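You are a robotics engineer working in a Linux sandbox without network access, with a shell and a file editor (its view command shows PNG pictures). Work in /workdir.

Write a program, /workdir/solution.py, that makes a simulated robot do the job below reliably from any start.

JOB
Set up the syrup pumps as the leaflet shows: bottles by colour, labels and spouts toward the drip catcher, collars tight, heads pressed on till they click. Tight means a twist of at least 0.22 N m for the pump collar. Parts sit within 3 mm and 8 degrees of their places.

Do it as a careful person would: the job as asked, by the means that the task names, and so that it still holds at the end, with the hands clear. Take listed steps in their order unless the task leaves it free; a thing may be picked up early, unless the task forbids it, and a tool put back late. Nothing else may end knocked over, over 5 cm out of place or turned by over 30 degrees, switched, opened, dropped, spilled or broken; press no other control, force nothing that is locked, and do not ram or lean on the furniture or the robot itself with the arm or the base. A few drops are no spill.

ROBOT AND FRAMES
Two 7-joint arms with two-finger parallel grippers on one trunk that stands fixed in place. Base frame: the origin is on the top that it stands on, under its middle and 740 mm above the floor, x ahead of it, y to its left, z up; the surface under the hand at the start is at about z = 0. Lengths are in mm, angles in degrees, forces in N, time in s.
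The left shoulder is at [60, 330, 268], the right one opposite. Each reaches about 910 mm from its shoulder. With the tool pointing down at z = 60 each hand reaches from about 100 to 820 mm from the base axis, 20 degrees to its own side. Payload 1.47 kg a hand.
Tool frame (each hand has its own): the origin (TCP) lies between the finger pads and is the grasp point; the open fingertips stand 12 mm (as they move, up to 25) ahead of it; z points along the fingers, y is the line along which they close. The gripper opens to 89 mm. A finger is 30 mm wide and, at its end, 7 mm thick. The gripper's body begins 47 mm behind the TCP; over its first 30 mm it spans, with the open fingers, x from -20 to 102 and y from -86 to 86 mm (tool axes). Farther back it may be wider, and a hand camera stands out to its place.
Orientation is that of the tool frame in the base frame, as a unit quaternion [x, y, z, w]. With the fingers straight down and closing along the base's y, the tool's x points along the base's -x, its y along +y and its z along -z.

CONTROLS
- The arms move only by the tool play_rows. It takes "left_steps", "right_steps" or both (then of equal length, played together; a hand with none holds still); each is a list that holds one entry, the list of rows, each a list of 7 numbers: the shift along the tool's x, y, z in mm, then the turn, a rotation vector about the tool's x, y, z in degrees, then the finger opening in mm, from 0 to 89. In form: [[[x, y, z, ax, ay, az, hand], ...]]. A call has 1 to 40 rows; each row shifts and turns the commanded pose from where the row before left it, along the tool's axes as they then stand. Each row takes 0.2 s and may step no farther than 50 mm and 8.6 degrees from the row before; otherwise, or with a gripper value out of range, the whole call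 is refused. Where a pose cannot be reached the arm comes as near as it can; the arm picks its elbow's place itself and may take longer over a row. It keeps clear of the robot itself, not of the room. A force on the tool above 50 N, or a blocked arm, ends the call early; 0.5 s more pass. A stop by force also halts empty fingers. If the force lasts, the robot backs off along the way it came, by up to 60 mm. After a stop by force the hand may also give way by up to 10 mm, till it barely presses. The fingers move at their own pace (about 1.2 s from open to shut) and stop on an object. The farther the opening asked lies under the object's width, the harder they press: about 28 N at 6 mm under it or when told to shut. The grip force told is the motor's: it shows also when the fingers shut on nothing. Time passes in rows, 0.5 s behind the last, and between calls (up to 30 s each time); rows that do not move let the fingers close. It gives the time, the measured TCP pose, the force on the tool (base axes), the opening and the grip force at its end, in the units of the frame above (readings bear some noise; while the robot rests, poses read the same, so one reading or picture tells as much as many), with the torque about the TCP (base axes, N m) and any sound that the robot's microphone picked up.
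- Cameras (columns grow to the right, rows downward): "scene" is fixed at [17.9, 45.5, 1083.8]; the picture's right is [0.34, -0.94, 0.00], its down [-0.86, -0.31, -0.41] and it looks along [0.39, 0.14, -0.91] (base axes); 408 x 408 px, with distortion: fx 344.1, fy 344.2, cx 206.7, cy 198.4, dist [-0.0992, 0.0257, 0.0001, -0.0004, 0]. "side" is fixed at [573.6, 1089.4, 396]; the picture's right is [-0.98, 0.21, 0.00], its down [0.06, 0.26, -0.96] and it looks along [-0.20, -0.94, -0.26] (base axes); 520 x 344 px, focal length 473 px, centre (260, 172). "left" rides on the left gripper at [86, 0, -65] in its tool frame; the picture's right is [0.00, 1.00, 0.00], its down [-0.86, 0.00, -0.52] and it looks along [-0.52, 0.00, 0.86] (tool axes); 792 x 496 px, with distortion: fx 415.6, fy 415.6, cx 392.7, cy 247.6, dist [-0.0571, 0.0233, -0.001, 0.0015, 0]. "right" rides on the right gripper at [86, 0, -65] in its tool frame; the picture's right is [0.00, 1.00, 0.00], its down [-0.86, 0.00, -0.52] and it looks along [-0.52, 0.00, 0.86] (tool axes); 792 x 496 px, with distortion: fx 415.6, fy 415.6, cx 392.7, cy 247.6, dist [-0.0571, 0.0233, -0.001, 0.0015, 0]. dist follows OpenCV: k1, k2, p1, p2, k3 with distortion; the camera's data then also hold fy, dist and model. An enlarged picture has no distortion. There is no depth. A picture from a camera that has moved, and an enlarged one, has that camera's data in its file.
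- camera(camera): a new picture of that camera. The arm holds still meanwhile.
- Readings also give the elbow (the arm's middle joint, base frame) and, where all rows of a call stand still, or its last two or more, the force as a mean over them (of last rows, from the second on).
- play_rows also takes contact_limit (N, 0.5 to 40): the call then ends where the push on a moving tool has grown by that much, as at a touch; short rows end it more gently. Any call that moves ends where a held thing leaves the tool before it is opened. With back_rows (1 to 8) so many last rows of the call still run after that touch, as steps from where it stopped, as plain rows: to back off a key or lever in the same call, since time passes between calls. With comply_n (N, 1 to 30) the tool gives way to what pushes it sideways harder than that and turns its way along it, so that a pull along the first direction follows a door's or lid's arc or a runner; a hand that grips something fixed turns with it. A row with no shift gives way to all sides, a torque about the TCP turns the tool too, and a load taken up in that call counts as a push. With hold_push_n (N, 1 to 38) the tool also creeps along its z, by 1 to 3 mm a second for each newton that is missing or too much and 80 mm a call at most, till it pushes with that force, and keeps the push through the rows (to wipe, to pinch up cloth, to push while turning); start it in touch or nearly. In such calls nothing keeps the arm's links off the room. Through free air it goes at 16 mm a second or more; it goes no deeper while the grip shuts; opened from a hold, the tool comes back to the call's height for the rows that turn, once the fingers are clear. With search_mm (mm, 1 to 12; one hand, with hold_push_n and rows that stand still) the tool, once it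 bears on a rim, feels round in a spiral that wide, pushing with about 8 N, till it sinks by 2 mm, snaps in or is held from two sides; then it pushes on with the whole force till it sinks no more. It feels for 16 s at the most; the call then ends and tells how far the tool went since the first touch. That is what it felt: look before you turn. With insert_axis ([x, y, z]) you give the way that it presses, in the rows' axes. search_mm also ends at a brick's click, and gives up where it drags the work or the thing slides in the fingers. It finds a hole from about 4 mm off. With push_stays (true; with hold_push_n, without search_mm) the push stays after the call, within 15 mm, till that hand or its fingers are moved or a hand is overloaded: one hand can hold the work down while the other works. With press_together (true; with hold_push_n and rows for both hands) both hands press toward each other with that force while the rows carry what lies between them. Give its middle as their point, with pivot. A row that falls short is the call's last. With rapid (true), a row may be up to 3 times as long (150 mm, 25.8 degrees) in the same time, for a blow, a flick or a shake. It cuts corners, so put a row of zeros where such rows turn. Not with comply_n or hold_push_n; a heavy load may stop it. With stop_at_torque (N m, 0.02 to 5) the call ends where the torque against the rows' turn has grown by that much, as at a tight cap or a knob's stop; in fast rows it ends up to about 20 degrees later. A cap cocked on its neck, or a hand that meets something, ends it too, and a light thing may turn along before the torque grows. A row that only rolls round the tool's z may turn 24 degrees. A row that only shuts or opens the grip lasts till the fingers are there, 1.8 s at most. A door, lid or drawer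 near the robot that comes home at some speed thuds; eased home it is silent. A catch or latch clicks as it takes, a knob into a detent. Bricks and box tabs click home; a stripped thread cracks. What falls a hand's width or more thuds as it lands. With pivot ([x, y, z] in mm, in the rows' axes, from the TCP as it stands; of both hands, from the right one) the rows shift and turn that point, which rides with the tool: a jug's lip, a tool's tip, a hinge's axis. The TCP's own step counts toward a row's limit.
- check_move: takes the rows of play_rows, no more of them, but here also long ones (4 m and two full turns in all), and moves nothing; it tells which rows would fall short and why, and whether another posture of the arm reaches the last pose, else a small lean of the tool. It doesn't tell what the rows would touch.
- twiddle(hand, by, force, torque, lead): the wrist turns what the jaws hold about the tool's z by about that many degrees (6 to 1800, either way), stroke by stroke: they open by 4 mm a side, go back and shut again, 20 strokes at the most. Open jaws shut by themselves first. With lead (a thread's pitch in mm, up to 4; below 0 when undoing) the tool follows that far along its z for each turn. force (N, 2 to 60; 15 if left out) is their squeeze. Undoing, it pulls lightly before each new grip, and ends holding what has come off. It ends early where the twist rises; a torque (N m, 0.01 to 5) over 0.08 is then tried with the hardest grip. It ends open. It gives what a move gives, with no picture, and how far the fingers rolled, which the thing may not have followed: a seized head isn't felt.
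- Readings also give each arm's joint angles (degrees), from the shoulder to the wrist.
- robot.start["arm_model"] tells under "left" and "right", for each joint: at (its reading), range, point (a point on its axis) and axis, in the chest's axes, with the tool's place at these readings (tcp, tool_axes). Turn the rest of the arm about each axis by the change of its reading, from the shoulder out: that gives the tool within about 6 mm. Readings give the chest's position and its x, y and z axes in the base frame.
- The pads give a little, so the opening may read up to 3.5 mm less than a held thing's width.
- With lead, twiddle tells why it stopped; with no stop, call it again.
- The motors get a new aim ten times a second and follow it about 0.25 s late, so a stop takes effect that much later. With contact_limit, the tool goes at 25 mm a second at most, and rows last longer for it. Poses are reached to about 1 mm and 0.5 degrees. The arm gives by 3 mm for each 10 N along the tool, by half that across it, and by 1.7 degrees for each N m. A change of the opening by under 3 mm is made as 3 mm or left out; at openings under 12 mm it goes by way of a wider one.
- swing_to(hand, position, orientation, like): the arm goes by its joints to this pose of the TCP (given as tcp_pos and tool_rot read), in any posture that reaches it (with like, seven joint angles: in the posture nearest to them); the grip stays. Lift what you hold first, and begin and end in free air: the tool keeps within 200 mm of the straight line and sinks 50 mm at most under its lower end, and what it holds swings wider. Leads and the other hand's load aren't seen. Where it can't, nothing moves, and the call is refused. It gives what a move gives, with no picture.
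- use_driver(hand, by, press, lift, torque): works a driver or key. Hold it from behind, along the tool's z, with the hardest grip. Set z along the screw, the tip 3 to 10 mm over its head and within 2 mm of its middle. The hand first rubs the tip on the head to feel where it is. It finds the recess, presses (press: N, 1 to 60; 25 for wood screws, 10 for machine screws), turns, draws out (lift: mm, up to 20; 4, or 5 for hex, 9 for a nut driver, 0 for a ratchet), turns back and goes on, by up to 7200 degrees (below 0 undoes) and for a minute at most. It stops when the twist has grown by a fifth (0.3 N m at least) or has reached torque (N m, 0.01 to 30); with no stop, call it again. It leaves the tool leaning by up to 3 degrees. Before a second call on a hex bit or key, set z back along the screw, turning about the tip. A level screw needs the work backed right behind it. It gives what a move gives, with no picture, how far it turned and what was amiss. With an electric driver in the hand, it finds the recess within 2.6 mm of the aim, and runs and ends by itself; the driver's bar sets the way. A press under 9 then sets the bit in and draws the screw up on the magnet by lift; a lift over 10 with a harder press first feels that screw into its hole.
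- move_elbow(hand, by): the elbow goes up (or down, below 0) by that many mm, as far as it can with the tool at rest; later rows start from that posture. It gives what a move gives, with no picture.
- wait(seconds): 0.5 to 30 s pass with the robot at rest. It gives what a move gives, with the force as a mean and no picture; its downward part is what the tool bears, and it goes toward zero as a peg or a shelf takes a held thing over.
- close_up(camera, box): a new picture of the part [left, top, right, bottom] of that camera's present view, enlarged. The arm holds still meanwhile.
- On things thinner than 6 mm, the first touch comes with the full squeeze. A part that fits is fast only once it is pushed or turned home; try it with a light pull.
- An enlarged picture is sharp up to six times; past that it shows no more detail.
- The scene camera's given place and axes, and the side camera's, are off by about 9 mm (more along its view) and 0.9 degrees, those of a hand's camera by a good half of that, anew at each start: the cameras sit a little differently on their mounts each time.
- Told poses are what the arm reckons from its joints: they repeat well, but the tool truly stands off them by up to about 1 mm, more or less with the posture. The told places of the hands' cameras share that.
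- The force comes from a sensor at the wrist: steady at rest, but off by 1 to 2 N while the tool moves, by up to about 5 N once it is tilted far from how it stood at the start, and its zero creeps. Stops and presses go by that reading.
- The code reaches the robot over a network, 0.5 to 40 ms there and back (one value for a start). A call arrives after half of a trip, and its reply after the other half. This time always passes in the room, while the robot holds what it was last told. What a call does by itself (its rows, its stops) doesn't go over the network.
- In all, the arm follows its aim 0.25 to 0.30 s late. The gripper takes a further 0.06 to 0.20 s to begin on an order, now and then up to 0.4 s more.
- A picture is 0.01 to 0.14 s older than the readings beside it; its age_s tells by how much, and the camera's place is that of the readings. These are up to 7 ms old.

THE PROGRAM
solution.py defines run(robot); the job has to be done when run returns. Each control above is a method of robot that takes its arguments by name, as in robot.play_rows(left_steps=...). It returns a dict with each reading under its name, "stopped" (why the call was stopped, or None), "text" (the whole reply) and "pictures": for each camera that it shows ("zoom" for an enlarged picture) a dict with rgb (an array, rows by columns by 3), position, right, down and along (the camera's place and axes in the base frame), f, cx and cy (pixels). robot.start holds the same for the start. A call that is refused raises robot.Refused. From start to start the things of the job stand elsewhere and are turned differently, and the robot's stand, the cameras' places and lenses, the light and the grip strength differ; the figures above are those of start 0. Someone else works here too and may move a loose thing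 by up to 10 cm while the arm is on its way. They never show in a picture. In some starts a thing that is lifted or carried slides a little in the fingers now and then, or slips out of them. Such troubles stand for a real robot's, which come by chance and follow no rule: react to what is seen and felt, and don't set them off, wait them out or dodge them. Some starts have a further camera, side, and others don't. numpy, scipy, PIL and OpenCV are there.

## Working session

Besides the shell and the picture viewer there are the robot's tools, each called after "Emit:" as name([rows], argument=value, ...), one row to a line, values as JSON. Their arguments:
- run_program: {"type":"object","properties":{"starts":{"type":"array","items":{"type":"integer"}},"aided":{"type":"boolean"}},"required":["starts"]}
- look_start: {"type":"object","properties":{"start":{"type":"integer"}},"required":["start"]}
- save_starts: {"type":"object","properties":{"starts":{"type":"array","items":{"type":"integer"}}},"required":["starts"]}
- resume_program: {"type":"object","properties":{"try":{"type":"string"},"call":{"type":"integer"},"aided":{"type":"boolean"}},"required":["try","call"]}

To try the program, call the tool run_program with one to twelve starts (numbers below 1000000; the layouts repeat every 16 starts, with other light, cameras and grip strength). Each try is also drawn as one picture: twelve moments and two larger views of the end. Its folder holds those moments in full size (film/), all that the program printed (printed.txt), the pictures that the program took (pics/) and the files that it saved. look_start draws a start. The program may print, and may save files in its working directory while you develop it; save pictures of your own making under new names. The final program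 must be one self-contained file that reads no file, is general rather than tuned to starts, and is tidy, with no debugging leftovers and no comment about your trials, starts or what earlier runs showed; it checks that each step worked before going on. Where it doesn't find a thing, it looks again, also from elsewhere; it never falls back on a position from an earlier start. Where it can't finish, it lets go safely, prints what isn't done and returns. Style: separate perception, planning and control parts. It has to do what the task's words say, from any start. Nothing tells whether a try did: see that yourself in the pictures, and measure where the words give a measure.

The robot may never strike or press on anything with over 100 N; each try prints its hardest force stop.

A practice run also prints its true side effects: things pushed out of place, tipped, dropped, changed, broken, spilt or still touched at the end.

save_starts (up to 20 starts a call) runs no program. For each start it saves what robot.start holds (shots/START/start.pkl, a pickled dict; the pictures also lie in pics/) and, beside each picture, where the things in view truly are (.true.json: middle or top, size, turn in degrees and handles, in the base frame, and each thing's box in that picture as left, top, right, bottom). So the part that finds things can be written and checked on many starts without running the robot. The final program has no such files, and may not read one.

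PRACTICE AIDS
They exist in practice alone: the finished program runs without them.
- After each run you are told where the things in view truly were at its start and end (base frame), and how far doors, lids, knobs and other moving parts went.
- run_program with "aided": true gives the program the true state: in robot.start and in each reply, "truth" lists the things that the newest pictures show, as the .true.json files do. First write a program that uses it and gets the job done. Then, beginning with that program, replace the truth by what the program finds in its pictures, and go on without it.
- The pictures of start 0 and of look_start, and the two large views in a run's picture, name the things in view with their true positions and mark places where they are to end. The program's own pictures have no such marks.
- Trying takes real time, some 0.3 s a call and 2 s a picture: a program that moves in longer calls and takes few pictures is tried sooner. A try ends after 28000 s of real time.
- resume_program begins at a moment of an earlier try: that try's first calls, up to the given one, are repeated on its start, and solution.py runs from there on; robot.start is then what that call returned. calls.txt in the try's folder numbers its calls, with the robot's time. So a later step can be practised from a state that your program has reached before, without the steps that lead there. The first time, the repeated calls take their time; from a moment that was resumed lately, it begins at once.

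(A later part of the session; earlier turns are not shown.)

```bash
cd /workdir; cat src/h_steps.py
```

```text
# =============================================================================
# The job
# =============================================================================

THREAD_PITCH, COLLAR_TORQUE = 3.0, 0.3
PLAIN_COST, MISHAP_COST, TURNOVER_COST, DEAD_END_COST = 24.0, 15.0, 120.0, 250.0
DETOUR_COSTS = {"left": 8.0, "right": 45.0}
MOST_EFFORTS, IMPASSE_EFFORTS = 12, 3
# The height above where a part comes to rest at which it is still free, and that at which it may be let go.
ENTRIES = {"bottle": (29, 4), "body": (118, 3), "collar": (59, 6.5), "spring": (49, 4), "head": (18, 10.5)}
# Shifts and turns against the catcher's seat, each with the pace at which it is gone to.
CATCHER_WAY = (((-2, 1.5, 18, 8, 1.2), 10), ((-2, 1.5, 8.3, 8, 1.2), 2), ((0.7, 0, 8.3, 8, 1.2), 1),
               ((0.5, 0, 5.5, 8, 0), 1), ((0.3, -1, 5, 8, 0), 1))


class Job(Worker):
    """The leaflet's steps."""

    def __init__(self, robot):
        super().__init__(robot)
        self.fastened = set()       # slots
        self.mishaps = []           # the tool's poses at which something went wrong

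    # ---- Choosing what to move, and how

    def direct_plans(self, part, pocket):
        bench = self.bench
        passed = [bench.caddy] if part.name == "catcher" else bench.stack(pocket)
        return plans(picks("left", part, self.obstacles(side="left")), bench.place_of(part.name, pocket), pocket,
                     self.obstacles(*passed, side="left"))

    def onward_cost(self, part, pocket):
        """The cost of the next move of a part that waits at an open place: to its slot, or onto its foot or side."""
        others = self.obstacles(side="left")
        if tilt_of(part.pose) > 135:
            return TURNOVER_COST + 0.05 * abs(length(part.middle - SHOULDERS["left"]) - 480)
        found = (self.direct_plans(part, pocket) if goes_straight_in(part)
                 else plans(picks("left", part, others), upright(*part.middle[:2]), None, others))
        return found[0].cost if found else DEAD_END_COST

    def detours(self, part, pocket, rests):
        """Ways to move a part to an open place and rest it there, costed together with its next move."""
        self.bench.loose.remove(part)
        more_holds = () if part.at(rests[0]).standing else SHIFTING_HOLDS.get(part.name, ())
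        taken = {side: picks(side, part, self.obstacles(side=side), more_holds) for side in DETOUR_COSTS}
        found = []
        for place in [place for rest in rests for place in open_places(part, rest, self.obstacles())]:
            ways = [plan for side in taken for plan in plans(taken[side], place, None, self.obstacles(side=side))[:6]]
            if ways and ((onward := self.onward_cost(part.at(place), pocket)) < DEAD_END_COST or not part.standing):
                found += [replace(plan, cost=0.5 * plan.cost + onward + DETOUR_COSTS[plan.side]) for plan in ways]
        self.bench.loose.append(part)
        return found

    def options(self, parts, pocket):
        """Yields lists of plans for these parts: first the plain ways, then those with more steps."""
        direct = [plan for part in parts if goes_straight_in(part) and part.label_turns == (0,)
                  for plan in self.direct_plans(part, pocket)[:24]]
        yield [plan for plan in direct if plan.cost < PLAIN_COST]
        yield ([plan for plan in direct if plan.cost >= PLAIN_COST]
               + [plan for part in parts if part.name != "body" and (part.standing or not goes_straight_in(part))
                  for plan in self.detours(part, pocket, [np.eye(4)])])
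        yield [plan for part in parts if not part.standing for plan in self.detours(part, pocket, lying_rests(part))]

    def clearings(self, parts):
        """Ways to move other parts that stand close by these to open places."""
        near = [other for other in self.bench.loose
                if other not in parts and other.standing and other.name != "body" and gap(other, parts, 45.0) < 45]
        return [plan for other in near
                for plan in self.detours(other, self.bench.open_pockets(other.name)[0], [np.eye(4)])]

    def mishaps_at(self, *tools):
        """How often something has gone wrong with the tool at about these poses."""
        return sum(apart(mishap, tool) < 40 and angle_between(mishap, tool) < 20
                   for mishap in self.mishaps for tool in tools)

    def first_possible(self, found):
        """The cheapest of the plans that its arm can carry out; that arm is then at work."""
        def cost(plan):
            return plan.cost + MISHAP_COST * self.mishaps_at(plan.grasp, plan.release)

        for plan in sorted(found, key=cost)[:60]:
            self.use(plan.side)
            if (legs := way_of(plan, self.hand.aim, self.obstacles())) and self.hand.can_follow(*legs):
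                NOTE("plan", plan.part, plan.side, HELD(plan), plan.pocket, plan.cost)
                return plan
            NOTE("not possible", plan.part, plan.side, HELD(plan), plan.cost, bool(legs))
        return None

    def choose(self, name):
        """The best way to fill a slot with a part of this kind, or else to move one to a better place.

        A part that blocks a slot comes first, then one that has fallen. If none can be taken, room is made round them.
        """
        bench = self.bench
        parts = [part for part in bench.loose if part.name == name]
        parts = [part for part in parts if bench.pocket_under(part) is not None][:1] or parts
        for standing, pocket in itertools.product((False, True), bench.open_pockets(name)):
            fitting = [part for part in parts
                       if part.standing == standing and part.colour in ("", bench.colours[pocket])]
            for found in self.options(fitting, pocket):
                if plan := self.first_possible(found):
                    return plan
        if plan := self.first_possible(self.clearings(parts)):
            return plan
        bench.doubt(parts)
        raise Impasse(f"no {name} is to be seen within reach")

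    # ---- Putting a part into its slot

    def step_aside(self, station):
        """Moves a load that is held from the side to where the camera sees most of the station beyond it."""
        hand, back = self.hand, -unit(self.hand.aim[:3, 2] * (1, 1, 0))
        ways = [line(hand.aim, twist(*by * back + aside * np.cross(UP, back) + 12 * UP) @ hand.aim, 15)
                for by, aside in lattice((0, 40, 80, 120, 160), (0, -45, 45, -90, 90))]

        def worth(way):
            outline = Outline(hand.view_from(way[-1]), station, [self.load.at(way[-1] @ self.load.pose)])
            return len(outline) * outline.scale ** 2

        for way in sorted(ways, key=worth, reverse=True):
            if (in_reach(hand.side, way[-1]) and clearance(way, hand.opening, self.obstacles(), self.load) > 3
                    and hand.can_follow(way)):
                hand.go(way)
                return

    def aim(self):
        """From one picture of the load and of what it goes onto, the place as the arm must take it.

        All that lies under the place is found as a whole; then, if it shows well, the part that takes the load.
        Where the fingers hide it all, the place stays where it was last seen.
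        """
        plan, bench, start = self.plan, self.bench, self.hand.aim
        if plan.part.name in ("catcher", "bottle"):
            under, mate = [bench.caddy, *bench.placed.values()], bench.caddy
            spot, margin = mapped(plan.place, self.load.shape.points * (1, 1, 0)), 60
        else:
            under, mate = bench.stack(plan.pocket), bench.stack(plan.pocket)[:2][-1]
            spot, margin = np.vstack([part.points[part.points[:, 2] > 100] for part in under]), 12
        whole = joined("station", under)
        if not plan.part.standing:
            self.step_aside(whole)
        self.check_load(view := self.hand.look(np.vstack([self.carried.points, spot]), margin))
        change = np.eye(4)
        if (match := self.sight(whole, (3, 3, 0, 0, 0, 1.5), view, under)).good(0.4):
            change = match.pose @ inverse(whole.pose)
        elif match.count >= 20:
            raise Setback("the caddy is not where it was")
        if (match := self.sight(mate.at(change @ mate.pose), (1, 1, 0, 0, 0, 0), view, [mate])).good(0.65, 35):
            change = match.pose @ inverse(mate.pose)
        if not plan.part.standing:
            self.hand.move(start, 15)
        return change @ plan.place

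    def lower(self, place):
        """Lowers the load onto the place till it touches; returns how far above it that was."""
        self.hand.feel(self.holding_at(raised(place, -2.5)), 4 if self.load.name == "bottle" else 3, 3.0)
        NOTE("lowered", untwist(inverse(place) @ self.carried.pose), self.hand.force)
        return self.carried.pose[2, 3] - place[2, 3]

    def put_catcher(self, place):
        """The tray's back wall leaves no room for a finger, so the catcher goes in tilted, a corner first."""
        flip = twist(about_z=180 * round(yaw_of(inverse(self.bench.caddy.pose) @ place) / 180))
        for step, pace in CATCHER_WAY:
            self.hand.move(self.holding_at(place @ flip @ twist(*step) @ flip), pace)
        return True

    def put_on(self, place):
        """Lowers the load to where it rests; if it bears on a rim, feels round. Tells whether it got there."""
        free, may_stay = ENTRIES[self.load.name]
        self.hand.move(self.holding_at(raised(place, free)), 6)
        if (above := self.lower(place)) > may_stay:
            self.hand.press(8, 12, search_mm=3)
            NOTE("searched", untwist(inverse(place) @ self.carried.pose), self.hand.force, self.hand.reply["text"][:300])
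            above = self.lower(place)
        return above <= may_stay

    def put_head(self, place):
        """The head goes over the stem against friction."""
        self.put_on(place)
        for force in (13, 21):
            self.hand.press(force, 10)
            NOTE("pressed", untwist(inverse(place) @ self.carried.pose), self.hand.force)
            if self.carried.pose[2, 3] < place[2, 3] + 4:
                return True
        return False

    def put_in(self):
        """Puts the load into the slot under it and lets go. Returns the part."""
        name = self.load.name
        put = {"catcher": self.put_catcher, "head": self.put_head}.get(name, self.put_on)
        for _ in range(3):
            place = self.aim()
            if put(rest := raised(place, UNFASTENED.get(name, 0.0))):
                return self.let_go(rest)
            self.hand.move(self.holding_at(raised(place, self.plan.hold.hover)), 10)
        raise Setback(f"the {name} does not go in")

    def see_seated(self, part):
        """Looks how a part sits that was left in the caddy; it counts as placed only if it sits right."""
        match = self.sight(part, (2, 2, 6, 0, 0, 0 if HOLDS[part.name].alike == ANY_TURN else 3))
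        NOTE("placed", part.name, TRUE(part.name, part.pose[:, 3]))
        if not match.good(0.45):
            raise Setback(f"the {part.name} is not on its seat")
        part.pose = match.pose
        if part.name == "bottle" and (view := self.look_at_side(part, 0)):
            if shows_label(part.pose, [view], self.bench.things(part)) is False:
                part.label_turns = FACES[1:]
        self.bench.note_seated()

    def nudge(self, catcher):
        """Drags the catcher with the shut fingertips, at the end that is farthest from its place in the tray."""
        place = self.bench.place_of("catcher", 1)
        place = place @ twist(about_z=180 * round(yaw_of(inverse(place) @ catcher.pose) / 180))
        ends = lattice((-70, 70), [0], [CATCHER_TOP])
        spot, goal = max(zip(mapped(catcher.pose, ends), mapped(place, ends)),
                         key=lambda pair: length(pair[1][:2] - pair[0][:2]))
        tool = self.stand_over(spot + UP * fingertips_ahead(0), ANY_TURN, 0, 12, [catcher])
        self.hand.set_fingers(0)
        self.hand.feel(raised(tool, -10), 3, 3.0)
        self.hand.press(4, 14, (goal - spot)[:2])
        self.hand.asked = 89.0
        self.hand.move(raised(self.hand.aim, RETREAT), 8)
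        catcher.pose = twist(*(goal - spot)) @ catcher.pose
        self.see_seated(catcher)

    def install(self, name):
        """Takes a part to its slot, or to a place from which it gets there better."""
        for part in self.bench.loose:
            if part.name == name == "catcher" and self.bench.pocket_under(part) is not None:
                self.nudge(part)
                return
        if not self.approach(plan := self.choose(name)):
            return
        self.take()
        self.travel(self.holding_at(raised(plan.place, plan.hold.hover)))
        if plan.pocket is not None:
            self.see_seated(self.put_in())
            return
        self.check_load()
        if not (part := self.set_down(plan.place)).standing:
            self.find_again(part)
        elif part.label_turns != (0,):
            self.use("left")
            self.read_label(part)

    # ---- Fastening

    def stand_over(self, point, azimuths, stroke, opening, passed):
        """Brings the hand above the point, upright and with room for the stroke; returns its pose at the point."""
        self.use("left")
        hand = self.hand
        hand.asked = opening
        for tool in sorted(stances(point, azimuths, stroke, opening, self.obstacles(*passed)), key=self.mishaps_at):
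            there = next(routes(hand.side, hand.aim, raised(tool, 45), opening, self.obstacles()), None)
            if there and hand.can_follow(there, [tool], line(tool, tool @ twist(about_z=-stroke))):
                hand.go(there)
                return tool
        raise Setback("the hand has no room above the caddy")

    def straddle(self, pocket, part, azimuths, stroke):
        """Brings the open fingers down round a placed part."""
        hold = HOLDS[part.name]
        point = part.pose[:3, 3] + UP * (hold.height + 5 + fingertips_ahead(hold.width))
        tool = self.stand_over(point, azimuths, stroke, hold.width + 17, self.bench.stack(pocket))
        if not (match := self.sight(part, (3, 3, 0, 0, 0, 0))).good(0.45):
            raise Setback(f"the {part.name} is not where it was")
        if angle_between(part.pose, match.pose) > 12:
            part.pose = upright(*part.pose[:3, 3], yaw_of(match.pose))
            raise Setback(f"the {part.name} has turned")
        tool[:2, 3] = match.pose[:2, 3]
        if self.hand.feel(tool, 6):
            raise Setback(f"the fingers met something beside the {part.name}")

    def is_down(self, part):
        """Looks at a placed collar or head, notes its turn and height, and tells whether it is all the way down."""
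        seat_z, travel = SEATS_Z[part.name], UNFASTENED[part.name]
        midway = part.at(raised(part.pose, seat_z + travel / 2 - part.pose[2, 3]))
        match = self.sight(midway, (3, 3, travel, 0, 0, 7 if part.name == "head" else 0), within=[part])
        NOTE("fastened", TRUE(part.name, part.pose[:, 3]))
        if not match.good(0.45):
            raise Setback(f"the {part.name} is not where it was")
        down = match.pose[2, 3] < seat_z + 2.5
        part.pose = upright(*part.pose[:2, 3], seat_z if down else match.pose[2, 3], yaw_of(match.pose))
        return down

    def fasten_collar(self, pocket):
        """Screws the collar down till it is tight. One that has jammed on the way is undone again."""
        collar = self.bench.placed["collar", pocket]
        self.straddle(pocket, collar, ANY_TURN, -100)
        hand = self.hand
        for _ in range(4):
            rolled, stopped = hand.screw(1440, COLLAR_TORQUE, THREAD_PITCH)
            if tight := rolled < 25 and "torque asked" in stopped:
                break
        hand.move(raised(hand.aim, RETREAT), 12)
        if not self.is_down(collar):
            sunk = max(SEATS_Z["collar"] + UNFASTENED["collar"] - collar.pose[2, 3], 0.0)
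            self.straddle(pocket, collar, ANY_TURN, 100)
            hand.screw(-360 * sunk / THREAD_PITCH - 180, 1.5 * COLLAR_TORQUE, -THREAD_PITCH)
            hand.set_fingers(HOLDS["collar"].width + 12)
            collar.pose = raised(collar.pose, sunk)
            raise Setback("the collar does not go down")
        if not tight:
            raise Setback("the collar does not come tight")

    def turn_head(self, pocket, within):
        """Turns the head on its stem till the spout points over the catcher."""
        head, hold = self.bench.placed["head", pocket], HOLDS["head"]
        for _ in range(5):
            if abs(astray := wrapped(yaw_of(self.bench.caddy.pose) - yaw_of(head.pose))) < within:
                return
            stroke = np.clip(astray, -95, 95)
            self.straddle(pocket, head, np.add(hold.turns, yaw_of(head.pose)), stroke)
            hand = self.hand
            hand.set_fingers(hold.width - 4)
            before = hand.pose
            hand.follow(line(hand.aim, hand.aim @ twist(about_z=-stroke), turn=4.0), stop_at_torque=0.15)
            hand.set_fingers(hold.width + 10)
            head.pose = head.pose @ twist(about_z=yaw_of(hand.pose @ inverse(before)))
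            hand.move(raised(hand.aim, RETREAT), 12)
            self.is_down(head)
        raise Setback("the spout does not turn toward the catcher")

    def press_home(self, tool):
        """Presses down with the shut fingertips from about this pose, harder step by step, till something clicks."""
        hand = self.hand
        hand.set_fingers(0)
        hand.feel(raised(tool, -6), 4, 3.0)
        for _ in range(24):
            if "snap" in hand.heard or hand.force[2] > 46 or hand.pose[2, 3] < tool[2, 3] - 12:
                break
            astray = tool[:2, 3] - hand.pose[:2, 3]
            hand.follow([twist(*0.7 * astray, -2.5 if hand.force[2] < 20 else -1.3) @ hand.aim])
        hand.move(raised(tool, 8), 4)
        hand.asked = 60.0
        hand.move(raised(tool, 45), 8)

    def fasten_head(self, pocket):
        """Turns the head right and presses it down till it clicks."""
        head = self.bench.placed["head", pocket]
        self.turn_head(pocket, 3.5)
        top = head.pose[:3, 3] + UP * (HEAD.height + fingertips_ahead(0))
        tool = self.stand_over(top, ANY_TURN, 0, 50, self.bench.stack(pocket))
        if not self.is_down(head):
            self.press_home(tool)
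            if not self.is_down(head):
                raise Setback("the head does not click")
        self.turn_head(pocket, 5.5)

    # ---- The order of the work

    def steps_left(self):
        """The steps still to do, in the leaflet's order, each as a verb and a slot."""
        placed = self.bench.placed
        return ([("fasten", slot) for slot in placed if slot[0] in UNFASTENED and slot not in self.fastened]
                + [("put in", slot) for slot in SLOTS if slot not in placed])

    def do(self, verb, slot):
        if verb == "put in":
            self.install(slot[0])
        else:
            (self.fasten_collar if slot[0] == "collar" else self.fasten_head)(slot[1])
            self.fastened.add(slot)

    def work(self, surveyed=False):
        """Goes through the steps. After each setback it takes stock anew; it gives up on a step that keeps failing."""
        efforts = collections.Counter()
        while self.steps_left() and efforts[progress := len(self.bench.placed) + len(self.fastened)] < MOST_EFFORTS:
            efforts[progress] += 1
            self.plan = None
            try:
                if not self.bench.first_views:
                    self.first_survey()
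                elif not surveyed:
                    self.survey_again(self.mishaps[-1])
                surveyed = True
                CHECKPOINT(self)
                NOTE("step", self.steps_left()[:1])
                for step in self.steps_left()[:1]:
                    self.do(*step)
            except Setback as setback:
                print(f"Setback: {setback}.")
                NOTE("SETBACK", setback)
                efforts[progress] += IMPASSE_EFFORTS * isinstance(setback, Impasse)
                self.mishaps += [self.plan.grasp, self.hand.pose] if self.plan else [self.hand.pose]
                self.back_off()
                surveyed = False


def run(robot):
    job = Job(robot)
    with contextlib.suppress(Setback):
        job.make_room()
    job.work()
    with contextlib.suppress(Setback):
        job.travel(home(job.hand.side))
    left = [f"{verb} the {name}" + ("" if name == "catcher" else f" of pump {pocket + 1}")
            for verb, (name, pocket) in job.steps_left()]
    print("Not done: " + "; ".join(left) if left else "The pumps are set up.")
```

Emit:
run_program(starts=[104,105,106,107,108,109,110,111], aided=false)

```text
start 104: the program ran to its end; ended at 1099 s after 474 calls; force stops 0; side effects: none; picture: runs/041_start104/film.png
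truly, at the start (base frame, mm): syrup caddy middle [359.0, 340.0, 17.0], turned -56.0 degrees; drip catcher middle [325.0, -113.0, 9.0], turned -135.0 degrees; syrup bottle middle [587.0, 447.0, 64.0], turned -34.0 degrees; pump body middle [754.0, 328.0, 99.0], turned -149.0 degrees; pump spring middle [477.0, 59.0, 12.0], turned 53.0 degrees; syrup bottle middle [715.0, 506.0, 64.0], turned 67.0 degrees; pump body middle [698.0, 295.0, 99.0], turned -149.0 degrees; pump spring middle [216.0, 130.0, 12.0], turned 8.0 degrees; syrup bottle middle [467.0, 441.0, 64.0], turned 146.0 degrees; pump body middle [642.0, 261.0, 99.0], turned -149.0 degrees; pump spring middle [306.0, 14.0, 12.0], turned -43.0 degrees; pump collar middle [256.0, 233.0, 10.0], turned 173.0 degrees; pump collar middle [163.0, 258.0, 10.0], turned 143.0 degrees; pump collar middle [80.0, 142.0, 10.0], turned -103.0 degrees; pump head middle [453.0, 118.0, 14.0], turned 117.0 degrees; pump head middle [199.0, 1.0, 14.0], turned -108.0 degrees
truly, at the end (base frame, mm): syrup caddy middle [359.0, 340.0, 17.0], turned -56.0 degrees; drip catcher middle [327.0, 318.0, 17.0], turned -56.0 degrees; syrup bottle middle [339.0, 428.0, 74.0], turned -55.0 degrees; pump body middle [434.0, 287.0, 108.0], turned -160.0 degrees; pump spring middle [340.0, 428.0, 157.0], turned 102.0 degrees; syrup bottle middle [386.0, 358.0, 74.0], turned -56.0 degrees; pump body middle [339.0, 428.0, 108.0], turned -132.0 degrees; pump spring middle [433.0, 287.0, 157.0], turned 61.0 degrees; syrup bottle middle [434.0, 287.0, 74.0], turned -56.0 degrees; pump body middle [386.0, 358.0, 108.0], turned -126.0 degrees; pump spring middle [386.0, 358.0, 157.0], turned 22.0 degrees; pump collar middle [386.0, 358.0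, 135.0], turned -162.0 degrees; pump collar middle [434.0, 287.0, 135.0], turned 168.0 degrees; pump collar middle [339.0, 428.0, 135.0], turned -26.0 degrees; pump head middle [323.0, 417.0, 184.0], turned -55.0 degrees; pump head middle [369.0, 347.0, 185.0], turned -56.0 degrees
The pumps are set up.

start 105: the program ran to its end; ended at 1429 s after 668 calls; force stops 0; side effects: none; picture: runs/041_start105/film.png
truly, at the start (base frame, mm): syrup caddy middle [287.0, 170.0, 17.0], turned -56.0 degrees; drip catcher middle [384.0, -267.0, 9.0], turned 168.0 degrees; syrup bottle middle [507.0, 401.0, 64.0], turned -10.0 degrees; pump body middle [708.0, 338.0, 99.0], turned -163.0 degrees; pump spring middle [434.0, 198.0, 12.0], turned -123.0 degrees; syrup bottle middle [465.0, 580.0, 64.0], turned 84.0 degrees; pump body middle [645.0, 320.0, 99.0], turned -163.0 degrees; pump spring middle [111.0, -73.0, 12.0], turned 123.0 degrees; syrup bottle middle [378.0, 411.0, 64.0], turned 130.0 degrees; pump body middle [583.0, 301.0, 99.0], turned -163.0 degrees; pump spring middle [68.0, 42.0, 12.0], turned -94.0 degrees; pump collar middle [219.0, 48.0, 10.0], turned -30.0 degrees; pump collar middle [88.0, 159.0, 10.0], turned -118.0 degrees; pump collar middle [116.0, -176.0, 10.0], turned 125.0 degrees; pump head middle [404.0, -11.0, 14.0], turned -164.0 degrees; pump head middle [271.0, -87.0, 14.0], turned 8.0 degrees
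truly, at the end (base frame, mm): syrup caddy middle [287.0, 170.0, 17.0], turned -56.0 degrees; drip catcher middle [256.0, 148.0, 17.0], turned 124.0 degrees; syrup bottle middle [267.0, 258.0, 74.0], turned -56.0 degrees; pump body middle [362.0, 118.0, 108.0], turned 155.0 degrees; pump spring middle [314.0, 187.0, 157.0], turned -139.0 degrees; syrup bottle middle [315.0, 188.0, 74.0], turned -56.0 degrees; pump body middle [315.0, 187.0, 108.0], turned 163.0 degrees; pump spring middle [268.0, 257.0, 157.0], turned 168.0 degrees; syrup bottle middle [362.0, 117.0, 74.0], turned -56.0 degrees; pump body middle [267.0, 258.0, 108.0], turned -173.0 degrees; pump spring middle [362.0, 118.0, 157.0], turned -47.0 degrees; pump collar middle [315.0, 188.0, 135.0], turned -6.0 degrees; pump collar middle [362.0, 117.0, 135.0], turned -81.0 degrees; pump collar middle [267.0, 258.0, 135.0], turned 65.0 degrees; pump head middle [250.0, 247.0, 184.0], turned -58.0 degrees; pump head middle [345.0, 106.0, 184.0], turned -56.0 degrees
Setback: the left arm was stopped (stopped in row 6 (left hand): the held thing left the tool).
Setback: the body is not where it was.
Setback: the left arm was stopped (stopped in row 10 (left hand): the held thing left the tool).
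The pumps are set up.

start 106: the program ran to its end; ended at 1422 s after 588 calls; force stops 0; side effects: none; picture: runs/041_start106/film.png
truly, at the start (base frame, mm): syrup caddy middle [377.0, 132.0, 17.0], turned -33.0 degrees; drip catcher middle [280.0, -139.0, 9.0], turned -134.0 degrees; syrup bottle middle [513.0, 486.0, 64.0], turned 128.0 degrees; pump body middle [687.0, 292.0, 99.0], turned -146.0 degrees; pump spring middle [83.0, 99.0, 12.0], turned -81.0 degrees; syrup bottle middle [523.0, 380.0, 64.0], turned -145.0 degrees; pump body middle [632.0, 256.0, 99.0], turned -146.0 degrees; pump spring middle [212.0, 4.0, 12.0], turned -140.0 degrees; syrup bottle middle [432.0, 414.0, 64.0], turned -131.0 degrees; pump body middle [578.0, 220.0, 99.0], turned -146.0 degrees; pump spring middle [272.0, -249.0, 12.0], turned -138.0 degrees; pump collar middle [152.0, -26.0, 10.0], turned -151.0 degrees; pump collar middle [170.0, 59.0, 10.0], turned 180.0 degrees; pump collar middle [101.0, 17.0, 10.0], turned -134.0 degrees; pump head middle [260.0, 39.0, 14.0], turned -137.0 degrees; pump head middle [172.0, -130.0, 14.0], turned 55.0 degrees
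truly, at the end (base frame, mm): syrup caddy middle [377.0, 132.0, 17.0], turned -33.0 degrees; drip catcher middle [355.0, 100.0, 17.0], turned -33.0 degrees; syrup bottle middle [324.0, 205.0, 74.0], turned -33.0 degrees; pump body middle [466.0, 112.0, 108.0], turned -170.0 degrees; pump spring middle [466.0, 111.0, 157.0], turned -31.0 degrees; syrup bottle middle [395.0, 159.0, 74.0], turned -33.0 degrees; pump body middle [395.0, 159.0, 108.0], turned -171.0 degrees; pump spring middle [324.0, 206.0, 157.0], turned -99.0 degrees; syrup bottle middle [466.0, 112.0, 74.0], turned -33.0 degrees; pump body middle [325.0, 205.0, 108.0], turned -154.0 degrees; pump spring middle [395.0, 159.0, 157.0], turned -102.0 degrees; pump collar middle [324.0, 205.0, 135.0], turned 3.0 degrees; pump collar middle [395.0, 159.0, 135.0], turned -5.0 degrees; pump collar middle [466.0, 112.0, 135.0], turned -93.0 degrees; pump head middle [384.0, 142.0, 184.0], turned -33.0 degrees; pump head middle [314.0, 188.0, 184.0], turned -32.0 degrees
Setback: the fingers did not close on the collar.
The pumps are set up.

start 107: the program ran to its end; ended at 1130 s after 518 calls; force stops 1, the hardest at 50 N; side effects: none; picture: runs/041_start107/film.png
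truly, at the start (base frame, mm): syrup caddy middle [360.0, 251.0, 17.0], turned 14.0 degrees; drip catcher middle [331.0, -199.0, 9.0], turned 85.0 degrees; syrup bottle middle [669.0, 533.0, 64.0], turned 52.0 degrees; pump body middle [751.0, 418.0, 99.0], turned -139.0 degrees; pump spring middle [524.0, 138.0, 12.0], turned 163.0 degrees; syrup bottle middle [719.0, 590.0, 64.0], turned -38.0 degrees; pump body middle [702.0, 375.0, 99.0], turned -139.0 degrees; pump spring middle [407.0, 3.0, 12.0], turned -149.0 degrees; syrup bottle middle [422.0, 466.0, 64.0], turned 24.0 degrees; pump body middle [653.0, 332.0, 99.0], turned -139.0 degrees; pump spring middle [445.0, 54.0, 12.0], turned -19.0 degrees; pump collar middle [168.0, 148.0, 10.0], turned -15.0 degrees; pump collar middle [207.0, 29.0, 10.0], turned -44.0 degrees; pump collar middle [101.0, 64.0, 10.0], turned -76.0 degrees; pump head middle [308.0, 8.0, 14.0], turned -141.0 degrees; pump head middle [252.0, -92.0, 14.0], turned 140.0 degrees
truly, at the end (base frame, mm): syrup caddy middle [360.0, 251.0, 17.0], turned 14.0 degrees; drip catcher middle [369.0, 214.0, 17.0], turned -166.0 degrees; syrup bottle middle [270.0, 262.0, 74.0], turned 14.0 degrees; pump body middle [435.0, 304.0, 108.0], turned -151.0 degrees; pump spring middle [435.0, 303.0, 157.0], turned -174.0 degrees; syrup bottle middle [352.0, 283.0, 74.0], turned 15.0 degrees; pump body middle [270.0, 262.0, 108.0], turned -165.0 degrees; pump spring middle [352.0, 282.0, 157.0], turned -117.0 degrees; syrup bottle middle [435.0, 303.0, 74.0], turned 14.0 degrees; pump body middle [352.0, 282.0, 108.0], turned -148.0 degrees; pump spring middle [269.0, 263.0, 157.0], turned -6.0 degrees; pump collar middle [270.0, 262.0,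 135.0], turned 17.0 degrees; pump collar middle [352.0, 283.0, 135.0], turned 1.0 degrees; pump collar middle [435.0, 303.0, 135.0], turned -33.0 degrees; pump head middle [358.0, 263.0, 184.0], turned 16.0 degrees; pump head middle [440.0, 284.0, 184.0], turned 14.0 degrees
Setback: the fingers did not close on the spring.
The pumps are set up.

start 108: the program ran to its end; ended at 1353 s after 620 calls; force stops 0; side effects: none; picture: runs/041_start108/film.png
truly, at the start (base frame, mm): syrup caddy middle [412.0, 177.0, 17.0], turned -33.0 degrees; drip catcher middle [313.0, -182.0, 9.0], turned -153.0 degrees; syrup bottle middle [432.0, 534.0, 64.0], turned -177.0 degrees; pump body middle [647.0, 360.0, 99.0], turned -115.0 degrees; pump spring middle [222.0, 284.0, 12.0], turned -63.0 degrees; syrup bottle middle [532.0, 611.0, 64.0], turned -96.0 degrees; pump body middle [619.0, 302.0, 99.0], turned -115.0 degrees; pump spring middle [107.0, 205.0, 12.0], turned -79.0 degrees; syrup bottle middle [201.0, 390.0, 64.0], turned -33.0 degrees; pump body middle [592.0, 243.0, 99.0], turned -115.0 degrees; pump spring middle [134.0, -93.0, 12.0], turned 42.0 degrees; pump collar middle [193.0, 197.0, 10.0], turned -109.0 degrees; pump collar middle [67.0, 124.0, 10.0], turned -137.0 degrees; pump collar middle [104.0, -48.0, 10.0], turned -77.0 degrees; pump head middle [356.0, 5.0, 14.0], turned -97.0 degrees; pump head middle [264.0, -66.0, 14.0], turned -88.0 degrees
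truly, at the end (base frame, mm): syrup caddy middle [412.0, 177.0, 17.0], turned -33.0 degrees; drip catcher middle [390.0, 145.0, 17.0], turned -33.0 degrees; syrup bottle middle [359.0, 251.0, 74.0], turned -33.0 degrees; pump body middle [430.0, 204.0, 108.0], turned -139.0 degrees; pump spring middle [359.0, 251.0, 157.0], turned -69.0 degrees; syrup bottle middle [430.0, 203.0, 74.0], turned -33.0 degrees; pump body middle [360.0, 251.0, 108.0], turned -124.0 degrees; pump spring middle [501.0, 158.0, 157.0], turned 3.0 degrees; syrup bottle middle [501.0, 157.0, 74.0], turned -33.0 degrees; pump body middle [501.0, 158.0, 108.0], turned -121.0 degrees; pump spring middle [430.0, 203.0, 157.0], turned 101.0 degrees; pump collar middle [501.0, 157.0, 135.0], turned -95.0 degrees; pump collar middle [430.0, 203.0, 135.0], turned -75.0 degrees; pump collar middle [359.0, 251.0, 135.0], turned -1.0 degrees; pump head middle [349.0, 234.0, 184.0], turned -33.0 degrees; pump head middle [419.0, 187.0, 184.0], turned -33.0 degrees
Setback: the bottle does not sit in the fingers as it should.
The pumps are set up.

start 109: the program ran to its end; ended at 1350 s after 602 calls; force stops 0; side effects: none; picture: runs/041_start109/film.png
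truly, at the start (base frame, mm): syrup caddy middle [471.0, 135.0, 17.0], turned 41.0 degrees; drip catcher middle [345.0, -163.0, 9.0], turned -103.0 degrees; syrup bottle middle [643.0, 487.0, 64.0], turned 46.0 degrees; pump body middle [726.0, 341.0, 99.0], turned -136.0 degrees; pump spring middle [185.0, -124.0, 12.0], turned -36.0 degrees; syrup bottle middle [827.0, 395.0, 64.0], turned 137.0 degrees; pump body middle [679.0, 296.0, 99.0], turned -136.0 degrees; pump spring middle [166.0, 220.0, 12.0], turned -89.0 degrees; syrup bottle middle [443.0, 535.0, 64.0], turned 19.0 degrees; pump body middle [632.0, 250.0, 99.0], turned -136.0 degrees; pump spring middle [128.0, 26.0, 12.0], turned -130.0 degrees; pump collar middle [168.0, 58.0, 10.0], turned 137.0 degrees; pump collar middle [226.0, 131.0, 10.0], turned -17.0 degrees; pump collar middle [82.0, 88.0, 10.0], turned 65.0 degrees; pump head middle [294.0, 8.0, 14.0], turned 12.0 degrees; pump head middle [257.0, -56.0, 14.0], turned -125.0 degrees
truly, at the end (base frame, mm): syrup caddy middle [471.0, 135.0, 17.0], turned 41.0 degrees; drip catcher middle [496.0, 106.0, 17.0], turned -139.0 degrees; syrup bottle middle [387.0, 104.0, 74.0], turned 41.0 degrees; pump body middle [515.0, 215.0, 108.0], turned -146.0 degrees; pump spring middle [451.0, 158.0, 157.0], turned 19.0 degrees; syrup bottle middle [450.0, 159.0, 74.0], turned 41.0 degrees; pump body middle [386.0, 104.0, 108.0], turned -178.0 degrees; pump spring middle [514.0, 214.0, 157.0], turned -75.0 degrees; syrup bottle middle [515.0, 215.0, 74.0], turned 41.0 degrees; pump body middle [451.0, 159.0, 108.0], turned -157.0 degrees; pump spring middle [386.0, 104.0, 157.0], turned -75.0 degrees; pump collar middle [450.0, 159.0,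 135.0], turned 167.0 degrees; pump collar middle [387.0, 104.0, 135.0], turned -6.0 degrees; pump collar middle [515.0, 215.0, 135.0], turned 107.0 degrees; pump head middle [464.0, 144.0, 184.0], turned 41.0 degrees; pump head middle [399.0, 89.0, 184.0], turned 41.0 degrees
Setback: the caddy is not where it was.
The pumps are set up.

start 110: the program ran to its end; ended at 1074 s after 461 calls; force stops 0; side effects: none; picture: runs/041_start110/film.png
truly, at the start (base frame, mm): syrup caddy middle [417.0, 182.0, 17.0], turned 149.0 degrees; drip catcher middle [306.0, -192.0, 9.0], turned -140.0 degrees; syrup bottle middle [571.0, 452.0, 64.0], turned -126.0 degrees; pump body middle [680.0, 363.0, 99.0], turned -128.0 degrees; pump spring middle [174.0, -56.0, 12.0], turned -67.0 degrees; syrup bottle middle [493.0, 543.0, 64.0], turned -123.0 degrees; pump body middle [640.0, 312.0, 99.0], turned -128.0 degrees; pump spring middle [192.0, -111.0, 12.0], turned 142.0 degrees; syrup bottle middle [418.0, 438.0, 64.0], turned 70.0 degrees; pump body middle [600.0, 260.0, 99.0], turned -128.0 degrees; pump spring middle [180.0, 204.0, 12.0], turned -128.0 degrees; pump collar middle [190.0, 84.0, 10.0], turned 33.0 degrees; pump collar middle [67.0, 168.0, 10.0], turned 58.0 degrees; pump collar middle [44.0, -117.0, 10.0], turned -152.0 degrees; pump head middle [284.0, 19.0, 14.0], turned 22.0 degrees; pump head middle [260.0, -80.0, 14.0], turned 60.0 degrees
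truly, at the end (base frame, mm): syrup caddy middle [417.0, 182.0, 17.0], turned 149.0 degrees; drip catcher middle [437.0, 215.0, 17.0], turned -31.0 degrees; syrup bottle middle [474.0, 111.0, 74.0], turned 149.0 degrees; pump body middle [328.0, 198.0, 108.0], turned -150.0 degrees; pump spring middle [400.0, 154.0, 157.0], turned -23.0 degrees; syrup bottle middle [401.0, 155.0, 74.0], turned 149.0 degrees; pump body middle [473.0, 111.0, 108.0], turned -153.0 degrees; pump spring middle [474.0, 111.0, 157.0], turned -172.0 degrees; syrup bottle middle [328.0, 198.0, 74.0], turned 149.0 degrees; pump body middle [400.0, 155.0, 108.0], turned -151.0 degrees; pump spring middle [328.0, 198.0, 157.0], turned -101.0 degrees; pump collar middle [401.0, 155.0, 135.0], turned 60.0 degrees; pump collar middle [328.0, 198.0, 135.0], turned -163.0 degrees; pump collar middle [474.0, 111.0, 135.0], turned -101.0 degrees; pump head middle [484.0, 128.0, 184.0], turned 149.0 degrees; pump head middle [410.0, 172.0, 184.0], turned 151.0 degrees
The pumps are set up.

start 111: the program ran to its end; ended at 1478 s after 639 calls; force stops 1, the hardest at 50 N; side effects: none; picture: runs/041_start111/film.png
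truly, at the start (base frame, mm): syrup caddy middle [456.0, 172.0, 17.0], turned 125.0 degrees; drip catcher middle [365.0, -107.0, 9.0], turned -133.0 degrees; syrup bottle middle [506.0, 372.0, 64.0], turned -147.0 degrees; pump body middle [724.0, 412.0, 99.0], turned -110.0 degrees; pump spring middle [237.0, -183.0, 12.0], turned -145.0 degrees; syrup bottle middle [611.0, 511.0, 64.0], turned -99.0 degrees; pump body middle [702.0, 351.0, 99.0], turned -110.0 degrees; pump spring middle [255.0, 264.0, 12.0], turned -100.0 degrees; syrup bottle middle [388.0, 444.0, 64.0], turned 81.0 degrees; pump body middle [680.0, 290.0, 99.0], turned -110.0 degrees; pump spring middle [198.0, 61.0, 12.0], turned 73.0 degrees; pump collar middle [247.0, 158.0, 10.0], turned -167.0 degrees; pump collar middle [122.0, 104.0, 10.0], turned -136.0 degrees; pump collar middle [123.0, 17.0, 10.0], turned -144.0 degrees; pump head middle [330.0, 11.0, 14.0], turned 126.0 degrees; pump head middle [216.0, -25.0, 14.0], turned -137.0 degrees
truly, at the end (base frame, mm): syrup caddy middle [456.0, 172.0, 17.0], turned 125.0 degrees; drip catcher middle [487.0, 193.0, 17.0], turned -55.0 degrees; syrup bottle middle [479.0, 83.0, 74.0], turned 125.0 degrees; pump body middle [382.0, 222.0, 108.0], turned -102.0 degrees; pump spring middle [479.0, 84.0, 157.0], turned -110.0 degrees; syrup bottle middle [430.0, 153.0, 74.0], turned 125.0 degrees; pump body middle [478.0, 83.0, 108.0], turned -147.0 degrees; pump spring middle [383.0, 223.0, 157.0], turned -96.0 degrees; syrup bottle middle [382.0, 223.0, 74.0], turned 125.0 degrees; pump body middle [430.0, 153.0, 108.0], turned -128.0 degrees; pump spring middle [430.0, 153.0, 157.0], turned 109.0 degrees; pump collar middle [430.0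, 153.0, 135.0], turned 22.0 degrees; pump collar middle [479.0, 83.0, 135.0], turned -129.0 degrees; pump collar middle [382.0, 223.0, 135.0], turned -43.0 degrees; pump head middle [446.0, 165.0, 184.0], turned 126.0 degrees; pump head middle [494.0, 95.0, 184.0], turned 127.0 degrees
Setback: the fingers did not close on the collar.
Setback: the left arm was stopped (stopped in row 5 (left hand): the held thing left the tool).
The pumps are set up.
```

```bash
cd /workdir; cp solution.py v/final_041.py; rm -rf v/src_041; cp -r src v/src_041; ls runs/041_start104 runs/041_start104/film; python3 - <<'E'
from PIL import Image
import glob
for f in sorted(glob.glob('/workdir/runs/041_start104/film/*'))[-3:]: print(f, Image.open(f).size)
print(Image.open('/workdir/runs/041_start104/film.png').size)
E
cat runs/041_start104/printed.txt | cut -c1-400; head -5 runs/041_start104/calls.txt | cut -c1-300
```

```text
runs/041_start104:
calls.txt
film
film.png
pics
printed.txt
solution.py

runs/041_start104/film:
00_0s.png
01_27s.png
02_61s.png
03_124s.png
04_155s.png
05_203s.png
06_260s.png
07_335s.png
08_417s.png
09_699s.png
10_922s.png
11_1099s.png
/workdir/runs/041_start104/film/09_699s.png (640, 400)
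/workdir/runs/041_start104/film/10_922s.png (640, 400)
/workdir/runs/041_start104/film/11_1099s.png (640, 400)
(1280, 1000)
The pumps are set up.
1 1.2 s play_rows
2 2.8 s play_rows
3 2.9 s check_move
4 7.2 s play_rows
5 7.3 s check_move
```

```bash
cd /workdir; python3 - <<'E'
from PIL import Image
W=Image.new('RGB',(4*480,2*300))
for i,s in enumerate(range(104,112)):
    im=Image.open(f'runs/041_start{s}/film.png').crop((0,600,640,1000)).resize((480,300))
    W.paste(im,((i%4)*480,(i//4)*300))
W.save('v/ends_041.png')
E
```

```text
(no output)
```

View /workdir/runs/041_start105/film.png

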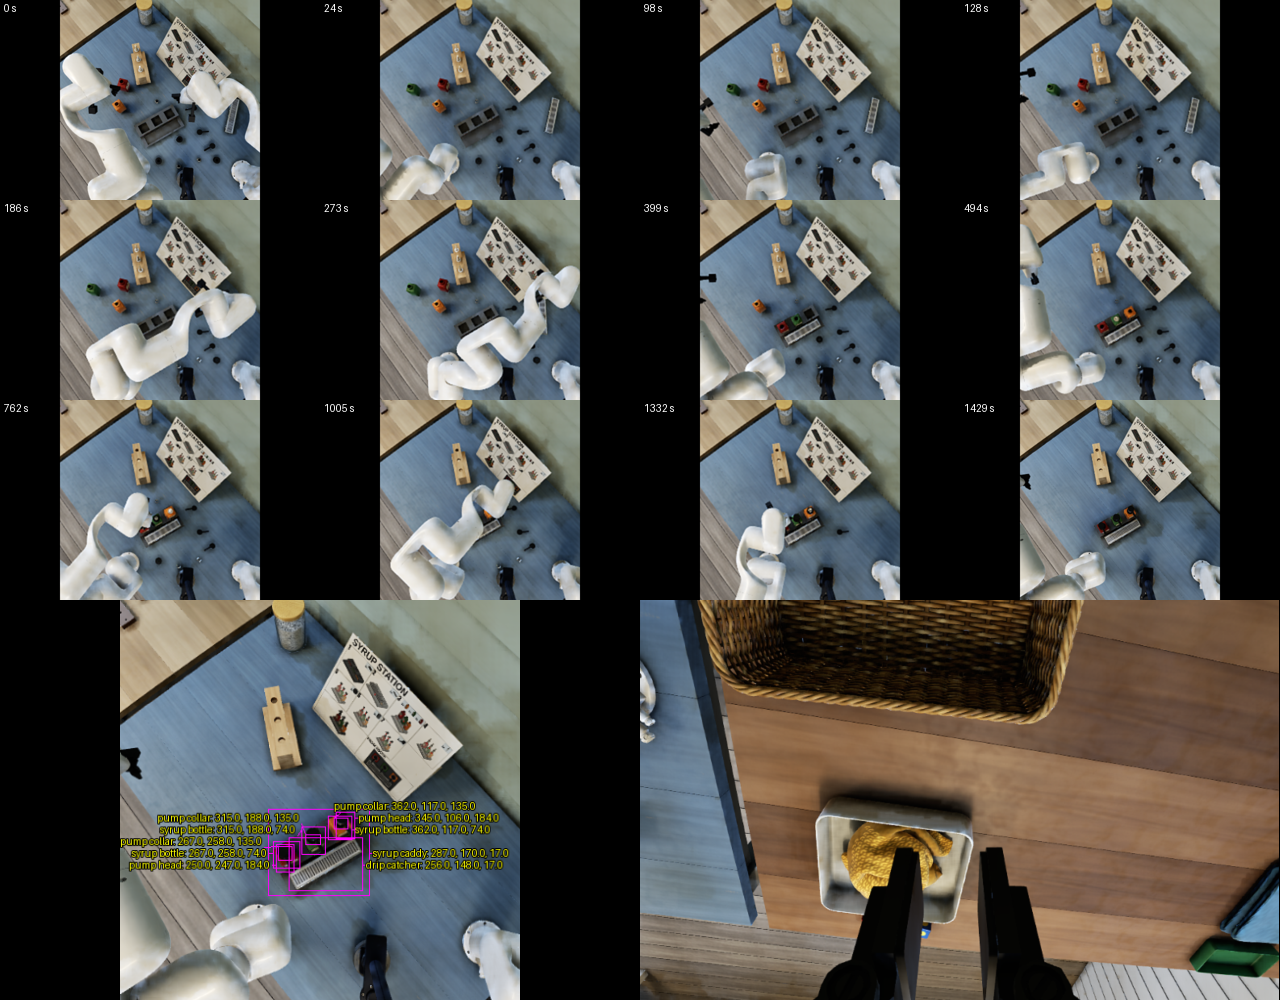

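```bash
cd /workdir; ls runs/041_start105/pics | tail -8; tail -12 runs/041_start105/calls.txt | cut -c1-200; python3 - <<'E'
from PIL import Image, ImageDraw
import glob
W=Image.new('RGB',(4*400,2*400))
for i,s in enumerate(range(104,112)):
    fs=sorted(glob.glob(f'runs/041_start{s}/pics/*.png'))
    im=Image.open(fs[-1]); print(s,fs[-1],im.size)
    im.thumbnail((400,400)); ImageDraw.Draw(im).text((4,4),str(s),fill='yellow')
    W.paste(im,((i%4)*400,(i//4)*400))
W.save('v/ends_041.png')
E
```

```text
693_zoom.json
693_zoom.png
701_zoom.json
701_zoom.png
705_zoom.json
705_zoom.png
716_zoom.json
716_zoom.png
657 1412.3 s play_rows
658 1413.2 s play_rows
659 1414.2 s play_rows
660 1415.2 s play_rows
661 1416.2 s play_rows
662 1417.1 s play_rows
663 1418.1 s play_rows
664 1420.1 s play_rows
665 1421.9 s play_rows
666 1421.9 s close_up
667 1423.4 s check_move
668 1428.6 s play_rows
104 runs/041_start104/pics/517_zoom.png (792, 498)
105 runs/041_start105/pics/716_zoom.png (792, 498)
106 runs/041_start106/pics/636_zoom.png (792, 498)
107 runs/041_start107/pics/561_zoom.png (792, 498)
108 runs/041_start108/pics/668_zoom.png (792, 498)
109 runs/041_start109/pics/647_zoom.png (792, 498)
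110 runs/041_start110/pics/505_zoom.png (792, 498)
111 runs/041_start111/pics/686_zoom.png (792, 498)
```

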